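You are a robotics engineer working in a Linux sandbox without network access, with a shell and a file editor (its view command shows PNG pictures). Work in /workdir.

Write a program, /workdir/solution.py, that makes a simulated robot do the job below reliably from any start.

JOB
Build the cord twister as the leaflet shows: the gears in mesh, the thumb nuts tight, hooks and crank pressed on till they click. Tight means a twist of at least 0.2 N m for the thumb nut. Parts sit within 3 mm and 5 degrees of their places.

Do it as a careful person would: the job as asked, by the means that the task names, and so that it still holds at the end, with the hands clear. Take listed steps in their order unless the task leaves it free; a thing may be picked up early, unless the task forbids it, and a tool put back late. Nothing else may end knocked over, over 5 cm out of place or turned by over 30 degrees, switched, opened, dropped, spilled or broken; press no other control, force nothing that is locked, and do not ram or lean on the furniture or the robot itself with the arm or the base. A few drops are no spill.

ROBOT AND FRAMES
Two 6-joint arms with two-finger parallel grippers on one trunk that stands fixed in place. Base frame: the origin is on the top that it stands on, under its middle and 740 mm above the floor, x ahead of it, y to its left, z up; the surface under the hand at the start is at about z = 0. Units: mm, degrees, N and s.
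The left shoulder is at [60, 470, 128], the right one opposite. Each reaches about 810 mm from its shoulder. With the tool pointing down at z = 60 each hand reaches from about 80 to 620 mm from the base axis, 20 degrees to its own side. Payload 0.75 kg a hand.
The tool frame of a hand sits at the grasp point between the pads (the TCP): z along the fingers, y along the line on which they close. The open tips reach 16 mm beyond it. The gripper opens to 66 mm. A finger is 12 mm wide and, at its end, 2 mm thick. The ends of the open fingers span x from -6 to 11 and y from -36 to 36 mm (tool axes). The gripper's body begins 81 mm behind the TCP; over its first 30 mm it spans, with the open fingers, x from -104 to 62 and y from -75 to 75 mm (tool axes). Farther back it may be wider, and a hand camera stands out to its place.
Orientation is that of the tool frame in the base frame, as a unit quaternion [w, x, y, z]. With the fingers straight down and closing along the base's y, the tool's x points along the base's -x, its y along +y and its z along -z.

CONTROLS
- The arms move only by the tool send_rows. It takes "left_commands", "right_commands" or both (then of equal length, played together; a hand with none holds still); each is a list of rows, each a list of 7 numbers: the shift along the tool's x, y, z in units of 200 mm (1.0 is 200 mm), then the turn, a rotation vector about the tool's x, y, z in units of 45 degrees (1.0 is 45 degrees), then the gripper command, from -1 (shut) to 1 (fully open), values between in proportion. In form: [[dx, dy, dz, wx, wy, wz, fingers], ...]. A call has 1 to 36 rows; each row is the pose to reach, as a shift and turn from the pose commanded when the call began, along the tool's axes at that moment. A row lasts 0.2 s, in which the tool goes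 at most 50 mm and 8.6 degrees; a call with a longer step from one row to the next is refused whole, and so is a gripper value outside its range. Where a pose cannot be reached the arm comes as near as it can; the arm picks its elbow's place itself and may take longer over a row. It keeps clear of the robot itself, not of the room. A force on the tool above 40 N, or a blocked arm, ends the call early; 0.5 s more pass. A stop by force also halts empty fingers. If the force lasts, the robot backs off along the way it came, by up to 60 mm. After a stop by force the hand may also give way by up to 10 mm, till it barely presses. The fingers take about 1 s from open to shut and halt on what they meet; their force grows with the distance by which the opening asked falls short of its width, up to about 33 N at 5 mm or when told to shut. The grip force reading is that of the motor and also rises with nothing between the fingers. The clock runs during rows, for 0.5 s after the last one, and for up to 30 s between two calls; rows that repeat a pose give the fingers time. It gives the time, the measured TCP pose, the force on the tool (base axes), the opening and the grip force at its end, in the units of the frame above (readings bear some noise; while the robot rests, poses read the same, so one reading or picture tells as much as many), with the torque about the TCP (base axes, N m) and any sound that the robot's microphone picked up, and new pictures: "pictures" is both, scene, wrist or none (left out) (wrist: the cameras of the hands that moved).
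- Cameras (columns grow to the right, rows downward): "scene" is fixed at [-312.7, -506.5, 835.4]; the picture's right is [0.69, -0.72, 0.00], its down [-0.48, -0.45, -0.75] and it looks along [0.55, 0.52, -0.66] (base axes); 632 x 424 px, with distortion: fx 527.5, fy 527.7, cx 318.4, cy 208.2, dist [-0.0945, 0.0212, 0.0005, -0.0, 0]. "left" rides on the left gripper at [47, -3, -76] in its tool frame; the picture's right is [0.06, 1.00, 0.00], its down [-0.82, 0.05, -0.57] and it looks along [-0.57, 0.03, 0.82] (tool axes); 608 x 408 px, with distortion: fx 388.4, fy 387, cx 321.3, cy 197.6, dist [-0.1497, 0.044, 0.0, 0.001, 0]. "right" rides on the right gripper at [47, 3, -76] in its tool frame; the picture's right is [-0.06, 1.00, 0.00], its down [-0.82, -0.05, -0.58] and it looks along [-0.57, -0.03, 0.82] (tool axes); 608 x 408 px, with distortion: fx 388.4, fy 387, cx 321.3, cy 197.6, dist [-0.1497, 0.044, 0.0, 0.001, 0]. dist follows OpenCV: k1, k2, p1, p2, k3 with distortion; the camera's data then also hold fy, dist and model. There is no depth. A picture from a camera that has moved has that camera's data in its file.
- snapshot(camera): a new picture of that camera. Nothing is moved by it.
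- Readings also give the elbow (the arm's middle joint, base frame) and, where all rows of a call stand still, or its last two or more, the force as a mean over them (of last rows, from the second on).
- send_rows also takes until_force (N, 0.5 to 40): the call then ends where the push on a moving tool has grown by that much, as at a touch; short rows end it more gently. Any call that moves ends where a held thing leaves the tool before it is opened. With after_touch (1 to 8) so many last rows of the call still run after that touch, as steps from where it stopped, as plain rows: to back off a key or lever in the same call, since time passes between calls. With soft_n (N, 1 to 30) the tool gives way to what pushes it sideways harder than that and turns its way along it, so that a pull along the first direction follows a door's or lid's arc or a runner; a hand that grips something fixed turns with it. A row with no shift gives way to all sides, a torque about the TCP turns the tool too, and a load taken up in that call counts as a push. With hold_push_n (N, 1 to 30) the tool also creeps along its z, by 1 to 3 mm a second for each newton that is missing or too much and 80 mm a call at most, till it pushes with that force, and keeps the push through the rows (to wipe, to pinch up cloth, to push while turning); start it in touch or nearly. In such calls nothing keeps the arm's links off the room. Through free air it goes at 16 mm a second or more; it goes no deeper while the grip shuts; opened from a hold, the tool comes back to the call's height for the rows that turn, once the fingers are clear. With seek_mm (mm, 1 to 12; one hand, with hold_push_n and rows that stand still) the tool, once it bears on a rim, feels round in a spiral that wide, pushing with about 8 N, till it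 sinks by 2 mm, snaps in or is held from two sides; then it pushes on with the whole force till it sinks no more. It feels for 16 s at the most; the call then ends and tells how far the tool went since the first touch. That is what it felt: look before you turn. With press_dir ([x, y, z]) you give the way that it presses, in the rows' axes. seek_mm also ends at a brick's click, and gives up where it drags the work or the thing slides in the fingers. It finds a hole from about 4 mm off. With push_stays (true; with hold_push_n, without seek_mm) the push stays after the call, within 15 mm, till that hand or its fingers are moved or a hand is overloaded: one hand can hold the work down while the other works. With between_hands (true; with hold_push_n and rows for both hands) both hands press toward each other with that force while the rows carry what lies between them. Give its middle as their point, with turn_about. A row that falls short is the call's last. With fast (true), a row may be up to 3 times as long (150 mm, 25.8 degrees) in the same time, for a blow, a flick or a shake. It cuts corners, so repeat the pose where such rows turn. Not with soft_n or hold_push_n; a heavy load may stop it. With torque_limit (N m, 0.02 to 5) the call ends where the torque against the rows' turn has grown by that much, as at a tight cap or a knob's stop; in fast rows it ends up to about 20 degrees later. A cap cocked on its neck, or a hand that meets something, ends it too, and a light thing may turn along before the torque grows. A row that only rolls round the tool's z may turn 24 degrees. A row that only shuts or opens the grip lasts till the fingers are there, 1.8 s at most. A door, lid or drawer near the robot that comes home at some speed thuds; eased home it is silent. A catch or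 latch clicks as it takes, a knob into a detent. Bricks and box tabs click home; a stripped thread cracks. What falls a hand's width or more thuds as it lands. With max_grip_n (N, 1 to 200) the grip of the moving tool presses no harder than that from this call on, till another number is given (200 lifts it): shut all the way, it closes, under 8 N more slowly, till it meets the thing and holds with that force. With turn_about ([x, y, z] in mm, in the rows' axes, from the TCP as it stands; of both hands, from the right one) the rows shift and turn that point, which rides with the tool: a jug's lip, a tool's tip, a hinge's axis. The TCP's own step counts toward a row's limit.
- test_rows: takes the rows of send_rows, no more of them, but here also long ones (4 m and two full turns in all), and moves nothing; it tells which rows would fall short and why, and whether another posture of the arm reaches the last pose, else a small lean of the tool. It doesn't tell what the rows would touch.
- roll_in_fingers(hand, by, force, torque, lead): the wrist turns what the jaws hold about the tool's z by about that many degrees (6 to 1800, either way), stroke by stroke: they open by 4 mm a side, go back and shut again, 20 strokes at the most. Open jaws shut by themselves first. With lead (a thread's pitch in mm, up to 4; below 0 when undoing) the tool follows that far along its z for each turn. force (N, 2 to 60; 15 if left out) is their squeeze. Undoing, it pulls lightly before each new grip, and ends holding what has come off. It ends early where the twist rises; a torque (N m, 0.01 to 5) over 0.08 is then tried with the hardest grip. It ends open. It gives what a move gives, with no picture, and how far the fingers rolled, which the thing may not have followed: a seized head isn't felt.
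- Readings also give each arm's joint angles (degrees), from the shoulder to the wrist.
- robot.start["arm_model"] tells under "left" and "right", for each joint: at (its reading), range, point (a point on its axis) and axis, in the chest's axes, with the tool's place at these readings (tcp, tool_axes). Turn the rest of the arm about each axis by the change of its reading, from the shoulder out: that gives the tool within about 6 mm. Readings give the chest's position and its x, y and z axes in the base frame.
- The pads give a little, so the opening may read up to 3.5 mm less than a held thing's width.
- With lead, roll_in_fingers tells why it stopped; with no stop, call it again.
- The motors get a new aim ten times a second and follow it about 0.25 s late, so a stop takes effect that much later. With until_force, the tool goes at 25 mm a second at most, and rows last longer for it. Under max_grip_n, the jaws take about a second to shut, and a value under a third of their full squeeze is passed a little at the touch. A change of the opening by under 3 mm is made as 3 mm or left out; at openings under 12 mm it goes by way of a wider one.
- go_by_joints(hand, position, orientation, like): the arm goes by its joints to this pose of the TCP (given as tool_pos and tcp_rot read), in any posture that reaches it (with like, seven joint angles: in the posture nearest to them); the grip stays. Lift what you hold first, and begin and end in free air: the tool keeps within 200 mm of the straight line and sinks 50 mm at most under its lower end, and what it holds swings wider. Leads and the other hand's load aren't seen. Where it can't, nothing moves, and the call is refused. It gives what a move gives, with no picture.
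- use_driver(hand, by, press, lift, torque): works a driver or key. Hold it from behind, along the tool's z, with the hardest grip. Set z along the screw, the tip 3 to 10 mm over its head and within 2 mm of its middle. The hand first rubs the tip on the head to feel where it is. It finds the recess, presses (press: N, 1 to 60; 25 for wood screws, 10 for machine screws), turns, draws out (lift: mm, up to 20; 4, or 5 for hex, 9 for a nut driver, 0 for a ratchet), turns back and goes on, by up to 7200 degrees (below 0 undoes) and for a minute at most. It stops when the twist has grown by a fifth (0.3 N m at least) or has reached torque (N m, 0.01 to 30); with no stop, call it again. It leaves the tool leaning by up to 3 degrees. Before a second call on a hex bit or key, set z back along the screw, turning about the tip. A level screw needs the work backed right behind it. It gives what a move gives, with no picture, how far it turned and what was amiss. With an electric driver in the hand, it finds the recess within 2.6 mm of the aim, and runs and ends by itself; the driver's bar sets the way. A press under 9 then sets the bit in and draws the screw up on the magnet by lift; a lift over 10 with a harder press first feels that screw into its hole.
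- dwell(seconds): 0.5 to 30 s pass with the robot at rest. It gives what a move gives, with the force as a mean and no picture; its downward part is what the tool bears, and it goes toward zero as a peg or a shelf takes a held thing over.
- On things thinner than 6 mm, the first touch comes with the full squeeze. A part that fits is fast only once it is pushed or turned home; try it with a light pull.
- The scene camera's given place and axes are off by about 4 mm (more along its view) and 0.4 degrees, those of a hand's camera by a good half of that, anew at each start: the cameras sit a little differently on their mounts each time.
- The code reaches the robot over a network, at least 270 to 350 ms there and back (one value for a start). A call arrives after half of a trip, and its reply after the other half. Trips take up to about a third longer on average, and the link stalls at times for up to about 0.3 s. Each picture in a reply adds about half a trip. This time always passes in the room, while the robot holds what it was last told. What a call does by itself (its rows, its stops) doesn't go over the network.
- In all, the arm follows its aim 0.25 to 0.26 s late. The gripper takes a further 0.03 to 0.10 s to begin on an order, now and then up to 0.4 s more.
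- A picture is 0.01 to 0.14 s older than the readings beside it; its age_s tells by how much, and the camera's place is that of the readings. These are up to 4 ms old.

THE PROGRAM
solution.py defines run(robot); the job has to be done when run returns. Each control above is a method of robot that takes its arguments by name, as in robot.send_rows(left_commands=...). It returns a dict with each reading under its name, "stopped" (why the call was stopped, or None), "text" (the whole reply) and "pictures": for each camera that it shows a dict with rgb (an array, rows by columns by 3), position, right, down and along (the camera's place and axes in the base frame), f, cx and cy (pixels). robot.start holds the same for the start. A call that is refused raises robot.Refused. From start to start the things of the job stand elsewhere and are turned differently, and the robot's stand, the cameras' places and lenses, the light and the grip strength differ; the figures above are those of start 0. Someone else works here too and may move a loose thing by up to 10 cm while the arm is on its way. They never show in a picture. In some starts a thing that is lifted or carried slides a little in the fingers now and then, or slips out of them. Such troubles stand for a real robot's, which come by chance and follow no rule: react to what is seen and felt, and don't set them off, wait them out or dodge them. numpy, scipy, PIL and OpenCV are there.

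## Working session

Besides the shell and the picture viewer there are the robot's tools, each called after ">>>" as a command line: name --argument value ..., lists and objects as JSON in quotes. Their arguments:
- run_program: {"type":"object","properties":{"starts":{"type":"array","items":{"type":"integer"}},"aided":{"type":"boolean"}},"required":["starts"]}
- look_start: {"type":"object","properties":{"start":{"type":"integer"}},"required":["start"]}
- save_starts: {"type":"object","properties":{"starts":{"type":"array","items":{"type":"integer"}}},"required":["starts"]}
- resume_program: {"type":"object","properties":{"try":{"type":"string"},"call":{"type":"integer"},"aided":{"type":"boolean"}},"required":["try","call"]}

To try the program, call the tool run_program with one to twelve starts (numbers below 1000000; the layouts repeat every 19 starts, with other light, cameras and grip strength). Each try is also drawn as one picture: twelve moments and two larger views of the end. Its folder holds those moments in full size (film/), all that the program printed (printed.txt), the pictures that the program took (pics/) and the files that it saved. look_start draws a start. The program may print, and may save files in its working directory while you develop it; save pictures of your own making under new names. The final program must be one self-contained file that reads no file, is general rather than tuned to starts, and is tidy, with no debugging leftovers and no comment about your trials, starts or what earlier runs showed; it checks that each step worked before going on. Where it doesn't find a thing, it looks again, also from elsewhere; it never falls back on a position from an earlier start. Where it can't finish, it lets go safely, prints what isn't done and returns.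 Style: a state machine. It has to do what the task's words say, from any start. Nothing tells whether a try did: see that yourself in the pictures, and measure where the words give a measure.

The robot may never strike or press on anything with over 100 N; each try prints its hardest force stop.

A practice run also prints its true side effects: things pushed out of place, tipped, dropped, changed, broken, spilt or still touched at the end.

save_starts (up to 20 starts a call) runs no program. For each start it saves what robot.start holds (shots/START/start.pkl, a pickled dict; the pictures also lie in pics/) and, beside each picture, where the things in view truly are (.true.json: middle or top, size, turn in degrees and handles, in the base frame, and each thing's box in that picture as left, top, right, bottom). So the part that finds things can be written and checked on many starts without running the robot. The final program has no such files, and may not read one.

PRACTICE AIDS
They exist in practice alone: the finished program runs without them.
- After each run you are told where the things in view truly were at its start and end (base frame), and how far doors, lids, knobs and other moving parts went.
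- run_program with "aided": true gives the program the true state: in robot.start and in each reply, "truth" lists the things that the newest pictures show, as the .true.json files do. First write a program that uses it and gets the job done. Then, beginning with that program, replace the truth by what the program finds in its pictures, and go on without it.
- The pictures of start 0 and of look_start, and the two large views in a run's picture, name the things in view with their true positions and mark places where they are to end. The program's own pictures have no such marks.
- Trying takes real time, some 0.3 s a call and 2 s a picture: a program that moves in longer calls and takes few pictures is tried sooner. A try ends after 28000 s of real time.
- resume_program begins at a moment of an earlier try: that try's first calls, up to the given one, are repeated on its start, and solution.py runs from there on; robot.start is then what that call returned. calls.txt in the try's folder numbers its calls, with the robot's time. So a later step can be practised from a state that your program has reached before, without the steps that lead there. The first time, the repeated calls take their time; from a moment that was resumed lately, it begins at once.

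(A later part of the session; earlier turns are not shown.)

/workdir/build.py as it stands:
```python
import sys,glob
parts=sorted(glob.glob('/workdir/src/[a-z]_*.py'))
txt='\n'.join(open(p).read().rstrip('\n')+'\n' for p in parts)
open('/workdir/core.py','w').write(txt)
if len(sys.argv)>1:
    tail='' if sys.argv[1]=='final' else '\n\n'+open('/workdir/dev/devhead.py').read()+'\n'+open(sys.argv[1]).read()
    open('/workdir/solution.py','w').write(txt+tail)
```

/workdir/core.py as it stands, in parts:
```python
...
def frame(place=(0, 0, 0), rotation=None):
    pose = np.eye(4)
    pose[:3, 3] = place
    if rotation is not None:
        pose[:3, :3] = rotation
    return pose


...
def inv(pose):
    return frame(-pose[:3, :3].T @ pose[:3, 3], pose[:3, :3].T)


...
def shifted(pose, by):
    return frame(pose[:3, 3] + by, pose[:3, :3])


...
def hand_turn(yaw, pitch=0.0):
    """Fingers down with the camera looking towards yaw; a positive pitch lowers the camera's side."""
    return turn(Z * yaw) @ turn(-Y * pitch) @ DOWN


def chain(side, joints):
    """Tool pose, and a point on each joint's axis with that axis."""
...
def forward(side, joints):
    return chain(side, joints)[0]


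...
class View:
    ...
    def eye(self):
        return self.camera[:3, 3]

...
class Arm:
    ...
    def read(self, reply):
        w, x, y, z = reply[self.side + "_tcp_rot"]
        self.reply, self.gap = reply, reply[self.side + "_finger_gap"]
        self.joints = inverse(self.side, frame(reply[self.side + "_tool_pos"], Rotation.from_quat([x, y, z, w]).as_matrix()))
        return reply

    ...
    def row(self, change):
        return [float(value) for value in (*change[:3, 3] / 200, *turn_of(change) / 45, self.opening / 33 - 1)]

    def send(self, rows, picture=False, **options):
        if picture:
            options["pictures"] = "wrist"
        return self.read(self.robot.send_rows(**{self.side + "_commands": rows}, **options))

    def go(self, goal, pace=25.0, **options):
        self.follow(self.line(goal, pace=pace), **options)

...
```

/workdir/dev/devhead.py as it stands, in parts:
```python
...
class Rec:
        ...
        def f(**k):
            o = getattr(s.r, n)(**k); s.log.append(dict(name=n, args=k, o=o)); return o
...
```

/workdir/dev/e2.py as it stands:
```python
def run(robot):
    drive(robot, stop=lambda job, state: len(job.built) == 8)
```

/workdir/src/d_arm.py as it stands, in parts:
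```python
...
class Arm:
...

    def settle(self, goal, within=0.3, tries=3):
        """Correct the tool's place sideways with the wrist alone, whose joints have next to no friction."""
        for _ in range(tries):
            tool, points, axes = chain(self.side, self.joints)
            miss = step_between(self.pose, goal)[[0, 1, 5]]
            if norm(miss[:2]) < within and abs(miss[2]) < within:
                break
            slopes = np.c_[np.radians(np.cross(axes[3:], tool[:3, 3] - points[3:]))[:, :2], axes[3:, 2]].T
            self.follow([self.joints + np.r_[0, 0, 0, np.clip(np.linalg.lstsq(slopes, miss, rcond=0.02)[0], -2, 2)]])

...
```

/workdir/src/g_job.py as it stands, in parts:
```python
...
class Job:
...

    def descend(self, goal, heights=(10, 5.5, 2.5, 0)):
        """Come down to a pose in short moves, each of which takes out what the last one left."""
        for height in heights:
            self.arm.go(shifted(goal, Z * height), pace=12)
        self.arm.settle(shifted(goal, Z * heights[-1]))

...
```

```bash
cd /workdir && cat $(ls -d runs/* | tail -1)/notes.txt
```

```text
null cmd [0. 0. 0. 0. 0. 0.] got [-0.2  0.  -0.2 -0.  -0.   0. ] dq [-0.02 -0.01  0.05  0.   -0.04 -0.02] [0.9, -1.6, 2.6]
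null cmd [0. 0. 0. 0. 0. 0.] got [-0.2  0.1 -0.3 -0.  -0.   0. ] dq [-0.01 -0.02  0.09  0.   -0.07 -0.01] [1.2, -0.2, 2.2]
null cmd [0. 0. 0. 0. 0. 0.] got [ 0.1  0.2 -0.4  0.   0.  -0. ] dq [ 0.03  0.    0.07 -0.   -0.08  0.03] [0.5, 0.0, 2.0]
null cmd [0. 0. 0. 0. 0. 0.] got [-0.2  0.1 -0.2  0.   0.   0. ] dq [-0.01 -0.02  0.07  0.   -0.05 -0.01] [1.0, -0.1, 2.0]
null cmd [0. 0. 0. 0. 0. 0.] got [-0.1  -0.   -0.2   0.15  0.06 -0.1 ] dq [-0.03  0.1  -0.11  0.04  0.16  0.06] [0.0, -0.4, 1.4]
j4 cmd [-0.4   0.57 -0.    0.16  0.11  0.  ] got [-0.7  -0.2  -0.4   0.05  0.1   0.  ] dq [-0.07  0.04  0.02 -0.06  0.04 -0.05] [-1.1, 1.0, 0.9]
j4 cmd [-0.4   0.57 -0.    0.16  0.11  0.  ] got [-0.2   0.2  -0.2   0.05  0.1   0.1 ] dq [ 0.02  0.02  0.   -0.06  0.07 -0.06] [0.6, 0.1, 0.7]
j4 cmd [-0.4   0.57  0.    0.16  0.11  0.  ] got [-0.4   0.9  -0.2   0.15  0.06  0.  ] dq [ 0.01 -0.06  0.13  0.04  0.09 -0.01] [-0.4, 0.3, 1.1]
j4 cmd [-0.4   0.57  0.    0.16  0.11  0.  ] got [-0.9   0.9  -0.3   0.4   0.32  0.  ] dq [-0.02  0.11 -0.1  -0.03  0.5  -0.01] [0.2, -0.6, 0.9]
j4 cmd [-0.4   0.57  0.01  0.16  0.11  0.  ] got [-0.2 -0.  -0.2 -0.  -0.  -0. ] dq [-0.02 -0.01  0.05 -0.   -0.04 -0.02] [0.8, 0.0, 0.9]
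j4 cmd [-0.4   0.57  0.01  0.16  0.11  0.  ] got [-1.1   0.9   0.1   0.25  0.26  0.  ] dq [-0.02 -0.03  0.02 -0.08  0.36  0.01] [0.9, 0.0, 0.3]
j4 cmd [-0.4   0.57  0.01  0.16  0.11 -0.  ] got [-0.1  0.  -0.1 -0.  -0.  -0. ] dq [-0.01 -0.    0.03 -0.   -0.02 -0.01] [0.4, -0.4, 0.7]
j4 cmd [ 0.4  -0.57 -0.01 -0.16 -0.11  0.  ] got [-0.1  -0.   -0.1   0.05  0.1   0.  ] dq [ 0.02  0.06 -0.06 -0.06  0.1   0.03] [0.5, -0.7, 2.1]
j4 cmd [ 0.4  -0.57 -0.01 -0.16 -0.11  0.  ] got [-0.1  0.  -0.1  0.   0.   0. ] dq [-0.01 -0.    0.03 -0.   -0.02 -0.01] [-0.5, 1.5, 0.4]
j4 cmd [ 0.4  -0.57 -0.01 -0.16 -0.11  0.  ] got [ 0.1   0.3  -0.7   0.1  -0.05 -0.  ] dq [-0.01  0.04  0.08  0.1  -0.06 -0.04] [-2.4, 4.2, -0.2]
j4 cmd [ 0.4  -0.57 -0.01 -0.16 -0.11 -0.  ] got [ 0.8  -1.6   0.1  -0.46 -0.17 -0.1 ] dq [ 0.02  0.02 -0.05 -0.13 -0.44  0.17] [0.5, 0.7, 0.8]
j4 cmd [ 0.4  -0.57 -0.01 -0.16 -0.11  0.  ] got [-0.1  0.1 -0.1 -0.  -0.  -0. ] dq [-0.   -0.02  0.05 -0.   -0.03 -0.  ] [-2.7, 3.5, -0.3]
j4 cmd [ 0.4  -0.57 -0.01 -0.16 -0.11  0.  ] got [ 0.6  -1.1  -0.   -0.25 -0.26  0.1 ] dq [-0.05  0.   -0.    0.08 -0.35 -0.18] [-0.2, 0.8, 1.1]
j4 cmd [ 0.4  -0.57 -0.   -0.16 -0.11  0.  ] got [ 0.  -0.1 -0.  -0.  -0.   0. ] dq [-0.01  0.01 -0.02 -0.    0.01 -0.01] [-3.3, 4.8, -0.1]
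j3 cmd [ 0.54  0.38  0.    0.11 -0.16 -0.06] got [ 0.1 -0.1  0.1  0.   0.   0. ] dq [ 0.    0.02 -0.05  0.    0.03  0.  ] [-1.0, 2.5, 0.8]
j3 cmd [ 0.54  0.38  0.    0.11 -0.16 -0.06] got [ 0.  -0.1 -0.   0.   0.  -0. ] dq [-0.01  0.01 -0.02 -0.    0.01 -0.01] [-0.7, 2.2, 0.3]
j3 cmd [ 0.54  0.38  0.    0.11 -0.16 -0.06] got [ 1.9   1.   -0.1   0.32 -0.4  -0.1 ] dq [ 0.05  0.07 -0.09  0.54  0.04 -0.02] [-2.1, 3.7, 0.0]
j3 cmd [ 0.54  0.38  0.01  0.11 -0.16 -0.06] got [ 0.  -0.1  0.   0.  -0.  -0. ] dq [-0.01  0.01 -0.02 -0.    0.01 -0.01] [-1.6, 3.4, 0.1]
j3 cmd [ 0.54  0.38  0.01  0.11 -0.16 -0.06] got [-0.  -0.1  0.  -0.   0.  -0. ] dq [-0.01  0.01 -0.02 -0.    0.01 -0.01] [-2.3, 3.3, 0.6]
j3 cmd [ 0.54  0.38  0.01  0.11 -0.16 -0.06] got [ 1.4   0.9  -0.    0.27 -0.51 -0.  ] dq [-0.04 -0.03  0.05  0.6  -0.09 -0.23] [0.3, 1.9, 0.9]
j3 cmd [ 0.55  0.38  0.01  0.11 -0.16 -0.06] got [ 0.  -0.1  0.   0.   0.   0. ] dq [-0.01  0.01 -0.02 -0.    0.01 -0.01] [-0.4, -0.3, 0.5]
j3 cmd [-0.55 -0.38 -0.01 -0.11  0.16  0.06] got [-0.   0.  -0.1  0.   0.  -0. ] dq [ 0.    0.01  0.01  0.   -0.02 -0.  ] [-0.6, -0.2, 1.5]
j3 cmd [-0.55 -0.38 -0.01 -0.11  0.16  0.06] got [ 0.   0.  -0.1 -0.  -0.   0. ] dq [ 0.    0.01  0.01  0.   -0.02 -0.  ] [-0.6, 1.9, -0.7]
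j3 cmd [-0.54 -0.38 -0.01 -0.11  0.16  0.06] got [-0.4  -1.4  -0.   -0.46  0.09 -0.15] dq [ 0.01 -0.04  0.06 -0.36 -0.35  0.27] [1.5, -1.2, 0.6]
j3 cmd [-0.54 -0.38 -0.01 -0.11  0.16  0.06] got [-0.9  -0.1   0.1  -0.01  0.26  0.15] dq [-0.01  0.   -0.03 -0.23  0.17 -0.09] [-0.6, 2.3, 0.3]
j3 cmd [-0.54 -0.38 -0.   -0.11  0.16  0.06] got [-0.1 -0.1 -0.  -0.   0.  -0. ] dq [-0.02  0.   -0.01 -0.    0.   -0.02] [-0.3, 1.1, -0.1]
j3 cmd [-0.54 -0.38 -0.   -0.11  0.16  0.06] got [ 0.   0.  -0.1  0.   0.   0. ] dq [ 0.    0.01  0.01  0.   -0.02 -0.  ] [-0.4, 0.1, -0.2]
j3 cmd [-0.54 -0.38 -0.   -0.11  0.16  0.06] got [-0.9  -1.8  -0.2  -0.52  0.24 -0.  ] dq [-0.01  0.    0.03 -0.52 -0.32  0.16] [2.6, -2.6, 2.1]
j5 cmd [ 0.   0.   0.   0.  -0.  -0.2] got [-0.1  0.1 -0.1 -0.  -0.   0. ] dq [-0.   -0.02  0.05  0.   -0.03 -0.  ] [2.0, -3.3, 1.3]
j5 cmd [ 0.   0.   0.   0.  -0.  -0.2] got [-0.6  -0.2  -0.   -0.06  0.15 -0.15] dq [-0.01 -0.01  0.01 -0.17  0.04  0.2 ] [1.5, -0.8, 0.1]
j5 cmd [ 0.   0.   0.   0.  -0.  -0.2] got [-0.5   0.4  -0.2   0.1   0.21 -0.  ] dq [ 0.03  0.03  0.   -0.12  0.17  0.07] [-0.2, 1.6, -0.7]
j5 cmd [ 0.   0.   0.  -0.  -0.  -0.2] got [ 0.2   0.3  -0.    0.21 -0.1  -0.1 ] dq [-0.05  0.05 -0.07  0.21  0.14 -0.01] [0.1, -0.4, 0.1]
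j5 cmd [ 0.   0.   0.  -0.   0.  -0.2] got [-0.1  0.  -0.1 -0.  -0.   0. ] dq [-0.01 -0.    0.03 -0.   -0.02 -0.01] [0.2, -1.5, -0.3]
j5 cmd [ 0.   0.   0.  -0.   0.  -0.2] got [-0.1  0.1  0.  -0.  -0.  -0. ] dq [-0.   -0.02  0.04 -0.   -0.01 -0.  ] [-1.7, 0.6, -0.3]
j5 cmd [ 0.   0.   0.  -0.   0.  -0.2] got [ 0.2   0.8  -0.    0.15  0.06 -0.51] dq [ 0.06  0.   -0.    0.05  0.16  0.56] [-1.2, 1.1, 0.3]
j5 cmd [ 0.   0.   0.   0.  -0.   0.2] got [ 0.  -0.1  0.  -0.  -0.   0. ] dq [-0.01  0.01 -0.02 -0.    0.01 -0.01] [-0.6, 0.6, -0.4]
j5 cmd [ 0.   0.   0.   0.  -0.   0.2] got [ 0.   -0.9  -0.2  -0.2  -0.16 -0.  ] dq [-0.08 -0.02  0.06  0.01 -0.3  -0.08] [0.4, -0.6, 0.2]
j5 cmd [ 0.   0.   0.  -0.   0.   0.2] got [-0.7   0.2  -0.    0.1   0.21  0.  ] dq [-0.01  0.02 -0.03 -0.12  0.21  0.03] [-1.4, 0.0, 0.1]
j5 cmd [ 0.   0.   0.   0.  -0.   0.2] got [ 0.1  0.  -0.  -0.  -0.  -0. ] dq [ 0.01  0.01 -0.01  0.    0.    0.01] [-0.7, 0.0, 0.4]
j5 cmd [ 0.   0.   0.   0.  -0.   0.2] got [ 0.    0.6  -0.1   0.1  -0.05  0.36] dq [-0.   -0.05  0.09  0.1   0.01 -0.39] [-0.9, 2.4, -0.5]
j5 cmd [ 0.   0.   0.   0.  -0.   0.2] got [ 0.  -0.1  0.1 -0.  -0.   0. ] dq [-0.01  0.01 -0.03 -0.    0.02 -0.01] [-1.6, 2.3, 0.0]
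j5 cmd [ 0.   0.   0.   0.  -0.   0.2] got [ 0.4  -0.8  -0.   -0.2  -0.16  0.26] dq [-0.02 -0.    0.    0.02 -0.26 -0.29] [-0.2, -0.3, 0.5]
x cmd [0.7 0.  0.  0.  0.  0. ] got [0. 0. 0. 0. 0. 0.] dq [0. 0. 0. 0. 0. 0.] [1.0, 0.1, 1.1]
x cmd [0.7 0.  0.  0.  0.  0. ] got [ 0.  -0.1  0.   0.   0.  -0. ] dq [-0.01  0.01 -0.02  0.    0.01 -0.01] [-1.2, 0.5, 0.0]
x cmd [0.7 0.  0.  0.  0.  0. ] got [ 0.1 -0.   0.   0.   0.   0. ] dq [ 0.01  0.01 -0.01  0.    0.    0.01] [-0.2, 0.7, 0.1]
x cmd [0.7 0.  0.  0.  0.  0. ] got [ 0.1  0.  -0.  -0.  -0.  -0. ] dq [ 0.01  0.01 -0.01  0.    0.    0.01] [-1.1, 1.2, -0.6]
x cmd [0.7 0.  0.  0.  0.  0. ] got [0. 0. 0. 0. 0. 0.] dq [0. 0. 0. 0. 0. 0.] [-1.1, 0.4, -0.8]
x cmd [0.7 0.  0.  0.  0.  0. ] got [ 0.2 -0.   0.  -0.   0.   0. ] dq [ 0.02  0.02 -0.03  0.    0.01  0.02] [-4.2, 5.1, -1.3]
x cmd [0.7 0.  0.  0.  0.  0. ] got [ 0.1  -0.1   0.2  -0.   -0.    0.15] dq [ 0.    0.01 -0.06  0.    0.05 -0.15] [-3.9, 5.6, -1.4]
x cmd [0.7 0.  0.  0.  0.  0. ] got [ 0.3  0.1 -0.1  0.   0.   0. ] dq [ 0.04  0.02 -0.01  0.   -0.01  0.04] [-3.8, 4.2, -0.3]
x cmd [0.7 0.  0.  0.  0.  0. ] got [ 0.8  0.5  0.2 -0.  -0.  -0. ] dq [ 0.13 -0.   -0.04  0.    0.04  0.13] [-3.0, 3.0, -0.5]
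x cmd [0.7 0.  0.  0.  0.  0. ] got [ 0.9  0.6 -0.   0.  -0.  -0. ] dq [ 0.15  0.   -0.01  0.    0.    0.15] [-3.2, 3.4, -1.0]
x cmd [0.7 0.  0.  0.  0.  0. ] got [-0.   0.1  0.1  0.   0.  -0. ] dq [ 0.01 -0.02  0.01  0.    0.01  0.01] [-4.8, 5.5, -0.4]
x cmd [0.7 0.  0.  0.  0.  0. ] got [ 0.9  -0.6  -0.6   0.05  0.1   0.  ] dq [ 0.08  0.28 -0.29 -0.06  0.11  0.1 ] [-4.6, 5.9, -0.7]
x cmd [0.  0.7 0.  0.  0.  0. ] got [ 0.9   0.3   0.3  -0.05 -0.1  -0.  ] dq [ 0.1  -0.03 -0.01  0.06 -0.05  0.08] [-3.0, 2.5, -0.5]
x cmd [0.  0.7 0.  0.  0.  0. ] got [ 0.2 -0.   0.1 -0.  -0.   0. ] dq [ 0.02  0.01 -0.04  0.    0.03  0.02] [-3.2, 2.2, -0.7]
x cmd [0.  0.7 0.  0.  0.  0. ] got [ 0.3  0.2 -0.   0.   0.  -0. ] dq [ 0.05  0.   -0.    0.    0.    0.05] [-1.5, -0.8, 0.6]
x cmd [0.  0.7 0.  0.  0.  0. ] got [ 0.   0.1 -0.1  0.  -0.  -0. ] dq [ 0.01 -0.01  0.03  0.   -0.02  0.01] [-1.4, -1.1, 0.6]
x cmd [0.  0.7 0.  0.  0.  0. ] got [ 0.9  0.3  0.  -0.  -0.   0. ] dq [ 0.12  0.05 -0.07  0.    0.02  0.12] [1.3, -3.6, 0.8]
x cmd [0.  0.7 0.  0.  0.  0. ] got [-0.   0.1 -0.1  0.   0.  -0. ] dq [ 0.01 -0.01  0.03  0.   -0.02  0.01] [1.8, -2.2, 0.7]
x cmd [0.  0.7 0.  0.  0.  0. ] got [-0.1  0.4 -0.7 -0.  -0.  -0. ] dq [ 0.02 -0.03  0.18  0.   -0.15  0.02] [2.4, -4.3, 0.8]
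x cmd [0.  0.7 0.  0.  0.  0. ] got [-0.2   0.5  -0.4   0.05  0.1   0.  ] dq [ 0.04 -0.01  0.09 -0.06  0.02  0.06] [3.9, -4.7, 0.2]
x cmd [0.  0.7 0.  0.  0.  0. ] got [ 0.8  0.9 -0.6  0.   0.   0.1] dq [ 0.16 -0.01  0.14  0.   -0.13  0.06] [2.3, -4.9, 1.5]
x cmd [0.  0.7 0.  0.  0.  0. ] got [-0.8   1.   -1.3   0.15  0.06 -0.  ] dq [-0.03 -0.05  0.34  0.05 -0.13 -0.04] [2.9, -5.4, 0.5]
x cmd [0.  0.7 0.  0.  0.  0. ] got [ 0.   0.2 -0.1 -0.  -0.   0. ] dq [ 0.02 -0.02  0.05  0.   -0.03  0.02] [3.1, -5.5, 0.0]
x cmd [0.  0.7 0.  0.  0.  0. ] got [ 0.    0.6  -0.5   0.15  0.06 -0.1 ] dq [0.03 0.04 0.04 0.05 0.07 0.12] [3.7, -6.2, -0.1]
x cmd [ 0.   0.  -0.7  0.   0.   0. ] got [ 0.1   0.2  -0.   -0.15 -0.06  0.1 ] dq [ 0.05 -0.12  0.17 -0.05 -0.21 -0.04] [2.5, -6.1, -0.6]
x cmd [ 0.   0.  -0.7  0.   0.   0. ] got [ 0.2 -0.1 -0.3 -0.  -0.  -0. ] dq [ 0.01  0.05 -0.02  0.   -0.04  0.01] [2.9, -5.2, 0.8]
x cmd [ 0.   0.  -0.7  0.   0.   0. ] got [-0.3  0.2 -0.9  0.   0.   0. ] dq [-0.02 -0.    0.19 -0.   -0.18 -0.02] [2.4, -4.8, -0.3]
x cmd [ 0.   0.  -0.7  0.   0.   0. ] got [ 0.1   0.1  -0.2  -0.15 -0.06  0.  ] dq [ 0.04 -0.09  0.17 -0.05 -0.24  0.06] [3.9, -5.4, 1.1]
x cmd [ 0.   0.  -0.7  0.   0.   0. ] got [ 0.   0.1 -0.1 -0.  -0.   0. ] dq [ 0.01 -0.01  0.03  0.   -0.02  0.01] [2.2, -4.9, 0.8]
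x cmd [ 0.   0.  -0.7  0.   0.   0. ] got [ 0.1  0.1 -0.1 -0.  -0.   0. ] dq [ 0.02  0.    0.02  0.   -0.02  0.02] [1.7, -5.4, 1.0]
x cmd [ 0.   0.  -0.7  0.   0.   0. ] got [ 0.3   0.   -0.6  -0.05 -0.1   0.  ] dq [ 0.01  0.01  0.11  0.06 -0.22 -0.01] [2.1, -3.2, 0.7]
x cmd [ 0.   0.  -0.7  0.   0.   0. ] got [ 0.1  0.  -0.2  0.   0.  -0. ] dq [ 0.01  0.02  0.01  0.   -0.03  0.01] [2.7, -4.1, 1.1]
x cmd [ 0.   0.  -0.7  0.   0.   0. ] got [ 0.1  -0.1  -0.5  -0.05 -0.1   0.  ] dq [-0.02 -0.01  0.11  0.06 -0.2  -0.04] [2.6, -4.1, 1.3]
x cmd [ 0.   0.  -0.7  0.   0.   0. ] got [ 0.2   0.   -0.1  -0.15 -0.06 -0.  ] dq [ 0.04 -0.07  0.12 -0.05 -0.21  0.06] [1.0, -3.7, 1.3]
x cmd [ 0.   0.  -0.7  0.   0.   0. ] got [ 0.    0.1  -0.2   0.15  0.06  0.  ] dq [-0.01  0.09 -0.1   0.05  0.16 -0.03] [1.6, -2.8, 1.9]
x cmd [ 0.   0.  -0.7  0.   0.   0. ] got [-0.    0.2  -0.5  -0.15 -0.06 -0.  ] dq [ 0.04 -0.09  0.24 -0.05 -0.3   0.05] [1.9, -3.2, 0.8]
x cmd [0.  0.  0.7 0.  0.  0. ] got [-0.2  0.3 -0.2  0.   0.  -0. ] dq [ 0.   -0.05  0.12 -0.   -0.06  0.  ] [0.7, -1.7, -0.6]
x cmd [0.  0.  0.7 0.  0.  0. ] got [ 0.    0.2  -0.    0.15  0.06  0.  ] dq [-0.01  0.07 -0.1   0.05  0.19 -0.02] [1.9, -2.2, -0.5]
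x cmd [0.  0.  0.7 0.  0.  0. ] got [-0.4   0.6  -0.1   0.1   0.21 -0.1 ] dq [ 0.06  0.    0.02 -0.12  0.18  0.2 ] [-0.3, 0.1, -1.4]
x cmd [0.  0.  0.7 0.  0.  0. ] got [-0.2   0.4   0.    0.1  -0.05 -0.  ] dq [-0.04 -0.04  0.06  0.11  0.03 -0.08] [1.2, -2.0, -0.9]
x cmd [0.  0.  0.7 0.  0.  0. ] got [ 0.1 -0.   0.1  0.   0.  -0. ] dq [ 0.01  0.   -0.03  0.    0.02  0.01] [0.6, -1.5, -0.7]
x cmd [0.  0.  0.7 0.  0.  0. ] got [-0.1   0.5  -0.    0.05  0.1   0.1 ] dq [ 0.06 -0.02  0.03 -0.06  0.09 -0.03] [1.5, -2.3, -1.8]
x cmd [0.  0.  0.7 0.  0.  0. ] got [ 0.  -0.   0.1 -0.  -0.  -0. ] dq [ 0.   -0.01 -0.01  0.    0.02 -0.  ] [0.3, -2.0, -0.6]
x cmd [0.  0.  0.7 0.  0.  0. ] got [-0.4   0.5  -0.    0.2   0.16 -0.  ] dq [ 0.    0.05 -0.07 -0.01  0.28  0.  ] [-0.3, 0.0, -0.9]
x cmd [0.  0.  0.7 0.  0.  0. ] got [ 0.   0.1  0.2 -0.  -0.   0. ] dq [ 0.01 -0.03 -0.    0.    0.03  0.01] [-0.1, -0.4, -1.7]
x cmd [0.  0.  0.7 0.  0.  0. ] got [-0.2   0.4   0.2   0.2   0.16 -0.  ] dq [ 0.02  0.07 -0.14 -0.01  0.33  0.02] [0.4, 0.3, -2.9]
x cmd [0.  0.  0.7 0.  0.  0. ] got [-0.2  0.3  0.4  0.   0.  -0. ] dq [ 0.   -0.09  0.05  0.    0.04  0.  ] [0.1, 0.1, -1.7]
x cmd [0.  0.  0.7 0.  0.  0. ] got [-0.1  0.1  0.4  0.   0.   0. ] dq [-0.   -0.05 -0.01 -0.    0.06 -0.  ] [-2.2, 1.4, -2.5]
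```

```bash
cd /workdir && cat > dev/e3.py <<'EOF'
def run(robot):
    robot = Rec(robot); arm = Arm(robot, 'left'); f = open('notes.txt', 'w')
    goal = frame((300, 130, 110), hand_turn(-50)); arm.go(shifted(goal, Z * 30)); arm.go(goal, pace=8)
    robot.dwell(seconds=20); arm.read(robot.dwell(seconds=20)); Q = arm.joints.copy(); q = Q.copy(); P = arm.pose
    def do(dq):
        q0 = q.copy(); q[:] += dq
        arm.send([arm.row(inv(forward('left', q0)) @ forward('left', q))] * 3)
        T, Pp, A = chain('left', arm.joints); F = np.array(arm.reply['left_ft_force']); M = np.array(arm.reply['left_torque'])
        tau = np.array([a @ (np.cross(T[:3, 3] - p, F) / 1000 + M) for p, a in zip(Pp, A)])
        print((q - Q)[3:], arm.reply['left_joint angles'], (arm.pose - P)[:3, 3], tau, file=f)
    for s in (1, -1):
        for k in range(14): do(np.eye(6)[4] * 0.08 * s)
    for k in range(10): do(np.eye(6)[5] * 3 * (-1) ** k)
    f.close()
EOF
python3 build.py dev/e3.py
```

```text
(no output)
```

>>> run_program --starts '[3]' --aided true

```text
start 3: the program ran to its end; ended at 102 s after 42 calls; force stops 0; side effects: none; picture: runs/013_start3/film.png
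truly, at the start (base frame, mm): twister base middle [272.0, 140.0, 29.0], turned -85.0 degrees; middle gear middle [222.0, 508.0, 11.0], turned -104.0 degrees; crank gear middle [211.0, 410.0, 21.0], turned 64.0 degrees; small gear middle [461.0, 243.0, 21.0], turned 106.0 degrees; spacer sleeve middle [454.0, 6.0, 13.0], turned -75.0 degrees; small gear middle [409.0, 539.0, 21.0], turned -161.0 degrees; spacer sleeve middle [282.0, 404.0, 13.0], turned -16.0 degrees; small gear middle [449.0, 306.0, 21.0], turned 15.0 degrees; spacer sleeve middle [396.0, 320.0, 13.0], turned 67.0 degrees; cover plate middle [194.0, -160.0, 13.0], turned 61.0 degrees; thumb nut middle [286.0, 354.0, 7.0], turned -171.0 degrees; cord hook middle [410.0, -144.0, 6.0], turned 2.0 degrees; thumb nut middle [387.0, 255.0, 7.0], turned 79.0 degrees; cord hook middle [428.0, 66.0, 8.0], turned -159.0 degrees; cord hook middle [452.0, 149.0, 8.0], turned 34.0 degrees; hand crank middle [490.0, -182.0, 9.0], turned -104.0 degrees
truly, at the end (base frame, mm): twister base middle [272.0, 140.0, 29.0], turned -85.0 degrees; middle gear middle [222.0, 508.0, 11.0], turned -104.0 degrees; crank gear middle [211.0, 410.0, 21.0], turned 64.0 degrees; small gear middle [461.0, 243.0, 21.0], turned 106.0 degrees; spacer sleeve middle [454.0, 6.0, 13.0], turned -75.0 degrees; small gear middle [409.0, 539.0, 21.0], turned -161.0 degrees; spacer sleeve middle [282.0, 404.0, 13.0], turned -16.0 degrees; small gear middle [449.0, 306.0, 21.0], turned 15.0 degrees; spacer sleeve middle [396.0, 320.0, 13.0], turned 67.0 degrees; cover plate middle [194.0, -160.0, 13.0], turned 61.0 degrees; thumb nut middle [286.0, 354.0, 7.0], turned -171.0 degrees; thumb nut middle [387.0, 255.0, 7.0], turned 79.0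 degrees; cord hook middle [428.0, 66.0, 8.0], turned -159.0 degrees; thumb nut middle [122.0, 27.0, 7.0], turned -167.0 degrees; cord hook middle [452.0, 149.0, 8.0], turned 34.0 degrees; hand crank middle [490.0, -182.0, 9.0], turned -104.0 degrees
```

```bash
cd /workdir && cat $(ls -d runs/* | tail -1)/notes.txt
```

```text
[0.   0.08 0.  ] [55.0, 14.5, 0.0, 94.2, -0.2, 71.4, 4.8] [-0.1  0.   0. ] [-0.06  0.15 -0.09 -0.04 -0.14  0.02]
[0.   0.16 0.  ] [55.0, 14.5, 0.0, 94.2, -0.2, 71.4, 4.8] [-0.1  0.  -0.1] [ 0.06 -0.42 -0.28  0.08  0.    0.06]
[0.   0.24 0.  ] [55.0, 14.5, 0.0, 94.2, -0.2, 71.3, 4.8] [-0.  -0.2 -0.3] [-0.3  -0.18 -1.22 -0.07 -0.72  0.11]
[0.   0.32 0.  ] [55.0, 14.5, 0.0, 94.2, -0.2, 71.3, 4.8] [-0.2 -0.1 -0.4] [ 0.03 -0.28 -1.08  0.04 -0.61  0.05]
[0.  0.4 0. ] [55.1, 14.5, 0.0, 94.2, -0.1, 72.0, 4.9] [-2.    1.8  -0.57] [0.24 0.04 0.74 0.14 0.56 0.06]
[0.   0.48 0.  ] [55.1, 14.5, 0.0, 94.2, -0.1, 71.8, 4.9] [-1.4   1.   -0.48] [-0.2  -0.63 -0.36 -0.13  0.08  0.01]
[0.   0.56 0.  ] [55.1, 14.5, 0.0, 94.3, -0.1, 71.8, 4.9] [-1.5   1.   -0.48] [ 0.04 -0.54 -0.22  0.04  0.13  0.05]
[0.   0.64 0.  ] [55.1, 14.5, 0.0, 94.3, -0.1, 71.8, 4.9] [-1.5   1.   -0.58] [ 0.32 -0.12 -0.06  0.14 -0.05  0.03]
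[0.   0.72 0.  ] [55.1, 14.5, 0.0, 94.3, -0.1, 71.8, 4.9] [-1.6   1.   -0.58] [ 0.17 -0.18 -1.02  0.07 -0.6   0.01]
[0.  0.8 0. ] [55.1, 14.5, 0.0, 94.3, -0.4, 72.4, 5.1] [-2.5   3.3  -0.46] [0.3  0.45 1.29 0.15 0.67 0.07]
[0.   0.88 0.  ] [55.1, 14.5, 0.0, 94.3, -0.4, 72.4, 5.1] [-2.6   3.2  -0.46] [ 0.53 -0.15  0.63  0.24  0.49  0.08]
[0.   0.96 0.  ] [55.1, 14.5, 0.0, 94.2, -0.4, 72.4, 5.1] [-2.6   3.1  -0.36] [0.01 0.14 0.64 0.01 0.37 0.05]
[0.   1.04 0.  ] [55.1, 14.5, 0.0, 94.2, -0.4, 72.4, 5.1] [-2.7   3.   -0.36] [ 0.07  0.18  0.12 -0.04  0.01  0.02]
[0.   1.12 0.  ] [55.1, 14.5, 0.0, 94.2, -0.2, 72.7, 5.1] [-3.7   3.3  -0.35] [-0.07 -0.05  0.09  0.02  0.04 -0.03]
[0.   1.04 0.  ] [55.1, 14.5, 0.0, 94.2, -0.2, 72.7, 5.1] [-3.79  3.4  -0.25] [-0.1  -0.07  1.18  0.03  0.81  0.01]
[0.   0.96 0.  ] [55.1, 14.5, 0.0, 94.2, -0.2, 72.5, 5.1] [-3.2   2.7  -0.36] [0.18 0.09 0.02 0.07 0.01 0.01]
[0.   0.88 0.  ] [55.2, 14.5, 0.0, 94.2, -0.2, 72.5, 5.1] [-3.2   2.6  -0.36] [-0.14 -0.28 -0.35 -0.07 -0.06  0.01]
[0.  0.8 0. ] [55.2, 14.5, 0.0, 94.2, -0.2, 72.5, 5.1] [-3.2   2.6  -0.36] [ 0.14 -0.08  0.88  0.06  0.68  0.  ]
[0.   0.72 0.  ] [55.2, 14.5, 0.0, 94.2, -0.2, 72.5, 5.1] [-3.1   2.5  -0.26] [-0.16  0.23  0.67 -0.06  0.35  0.03]
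[0.   0.64 0.  ] [55.2, 14.5, 0.0, 94.1, -0.2, 72.3, 5.1] [-2.7   1.7  -0.37] [-0.03  0.56  0.89 -0.03  0.41  0.02]
[0.   0.56 0.  ] [55.2, 14.5, 0.0, 94.1, -0.2, 72.3, 5.1] [-2.7   1.6  -0.37] [0.3  0.24 0.37 0.1  0.16 0.  ]
[0.   0.48 0.  ] [55.2, 14.5, 0.0, 94.1, -0.2, 72.3, 5.1] [-2.6   1.5  -0.37] [ 0.38 -0.04  0.55  0.17  0.41  0.01]
[0.  0.4 0. ] [55.2, 14.5, 0.0, 94.1, -0.2, 72.0, 5.1] [-2.    0.6  -0.19] [ 0.11 -0.21 -0.18  0.04  0.01 -0.01]
[0.   0.32 0.  ] [55.2, 14.5, 0.0, 94.1, -0.2, 72.0, 5.1] [-2.    0.5  -0.19] [0.06 0.48 0.98 0.03 0.51 0.04]
[0.   0.24 0.  ] [55.2, 14.5, 0.0, 94.1, -0.2, 72.0, 5.1] [-1.9   0.4  -0.19] [-0.07  0.35  0.56 -0.05  0.25 -0.01]
[0.   0.16 0.  ] [55.2, 14.5, 0.0, 94.1, -0.2, 71.8, 5.1] [-1.8   0.2  -0.29] [-0.38 -0.08  0.12 -0.21  0.18 -0.02]
[0.   0.08 0.  ] [55.2, 14.5, 0.0, 94.1, -0.2, 71.8, 5.1] [-1.8   0.2  -0.29] [ 0.37  0.63  0.55  0.15  0.11 -0.01]
[0. 0. 0.] [55.2, 14.5, 0.0, 94.1, -0.2, 71.8, 5.1] [-1.8   0.1  -0.29] [0.07 0.42 0.83 0.01 0.39 0.03]
[0. 0. 3.] [55.2, 14.5, 0.0, 94.1, -0.2, 71.5, 2.4] [-1.19 -0.6  -0.2 ] [ 0.28 -0.37 -0.53  0.09 -0.11 -0.05]
[0. 0. 0.] [55.2, 14.6, 0.0, 94.0, -0.3, 71.7, 4.8] [-1.3   0.   -0.29] [ 0.   -0.04  0.84 -0.01  0.53  0.06]
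[0. 0. 3.] [55.2, 14.6, 0.0, 94.1, -0.3, 71.2, 2.6] [-0.2  -1.29 -0.21] [-0.05 -1.09 -1.85 -0.12 -0.72 -0.1 ]
[0. 0. 0.] [55.2, 14.6, 0.0, 94.1, -0.1, 71.4, 4.6] [-1.3 -1.2 -0.5] [-0.03 -0.25  0.14  0.14  0.14  0.09]
[0. 0. 3.] [55.2, 14.6, 0.0, 94.1, -0.2, 71.5, 2.5] [-1.2  -0.79 -0.6 ] [-0.09  0.08 -0.16 -0.15 -0.17 -0.07]
[0. 0. 0.] [55.2, 14.6, 0.0, 94.1, -0.3, 71.6, 4.8] [-1.  -0.6 -0.5] [ 0.01 -0.17 -0.27  0.   -0.17  0.06]
[0. 0. 3.] [55.2, 14.6, 0.0, 94.1, -0.1, 71.3, 2.4] [-1.1  -1.29 -0.6 ] [-0.02 -0.27 -0.77 -0.   -0.49 -0.04]
[0. 0. 0.] [55.2, 14.5, 0.0, 94.1, -0.2, 71.4, 4.7] [-1.   -0.79 -0.7 ] [-0.11  0.12  0.26 -0.08  0.08  0.06]
[0. 0. 3.] [55.2, 14.6, 0.0, 94.1, -0.3, 71.5, 2.6] [-1.1  -0.29 -0.4 ] [-0.38  0.17  0.76 -0.34  0.39 -0.1 ]
[0. 0. 0.] [55.2, 14.6, 0.0, 94.1, -0.1, 71.3, 4.9] [-1.3  -1.29 -0.7 ] [ 0.47 -0.26 -0.3   0.19 -0.15  0.04]
```

```bash
cd /workdir && sed -i 's/def settle(self, goal, within=0.3, tries=3)/def settle(self, goal, within=0.7, tries=4)/' src/d_arm.py && python3 - <<'EOF'
p='/workdir/src/g_job.py';s=open(p).read()
s=s.replace("def descend(self, goal, heights=(10, 5.5, 2.5, 0)):","def descend(self, goal, heights=(10, 4, 0)):")
open(p,'w').write(s)
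EOF
python3 build.py dev/e2.py; (sleep 200; ps aux --sort=-%cpu | head -5 | cut -c1-150; free -m) > tmp/ps.txt 2>&1 &
```

```text
(no output)
```

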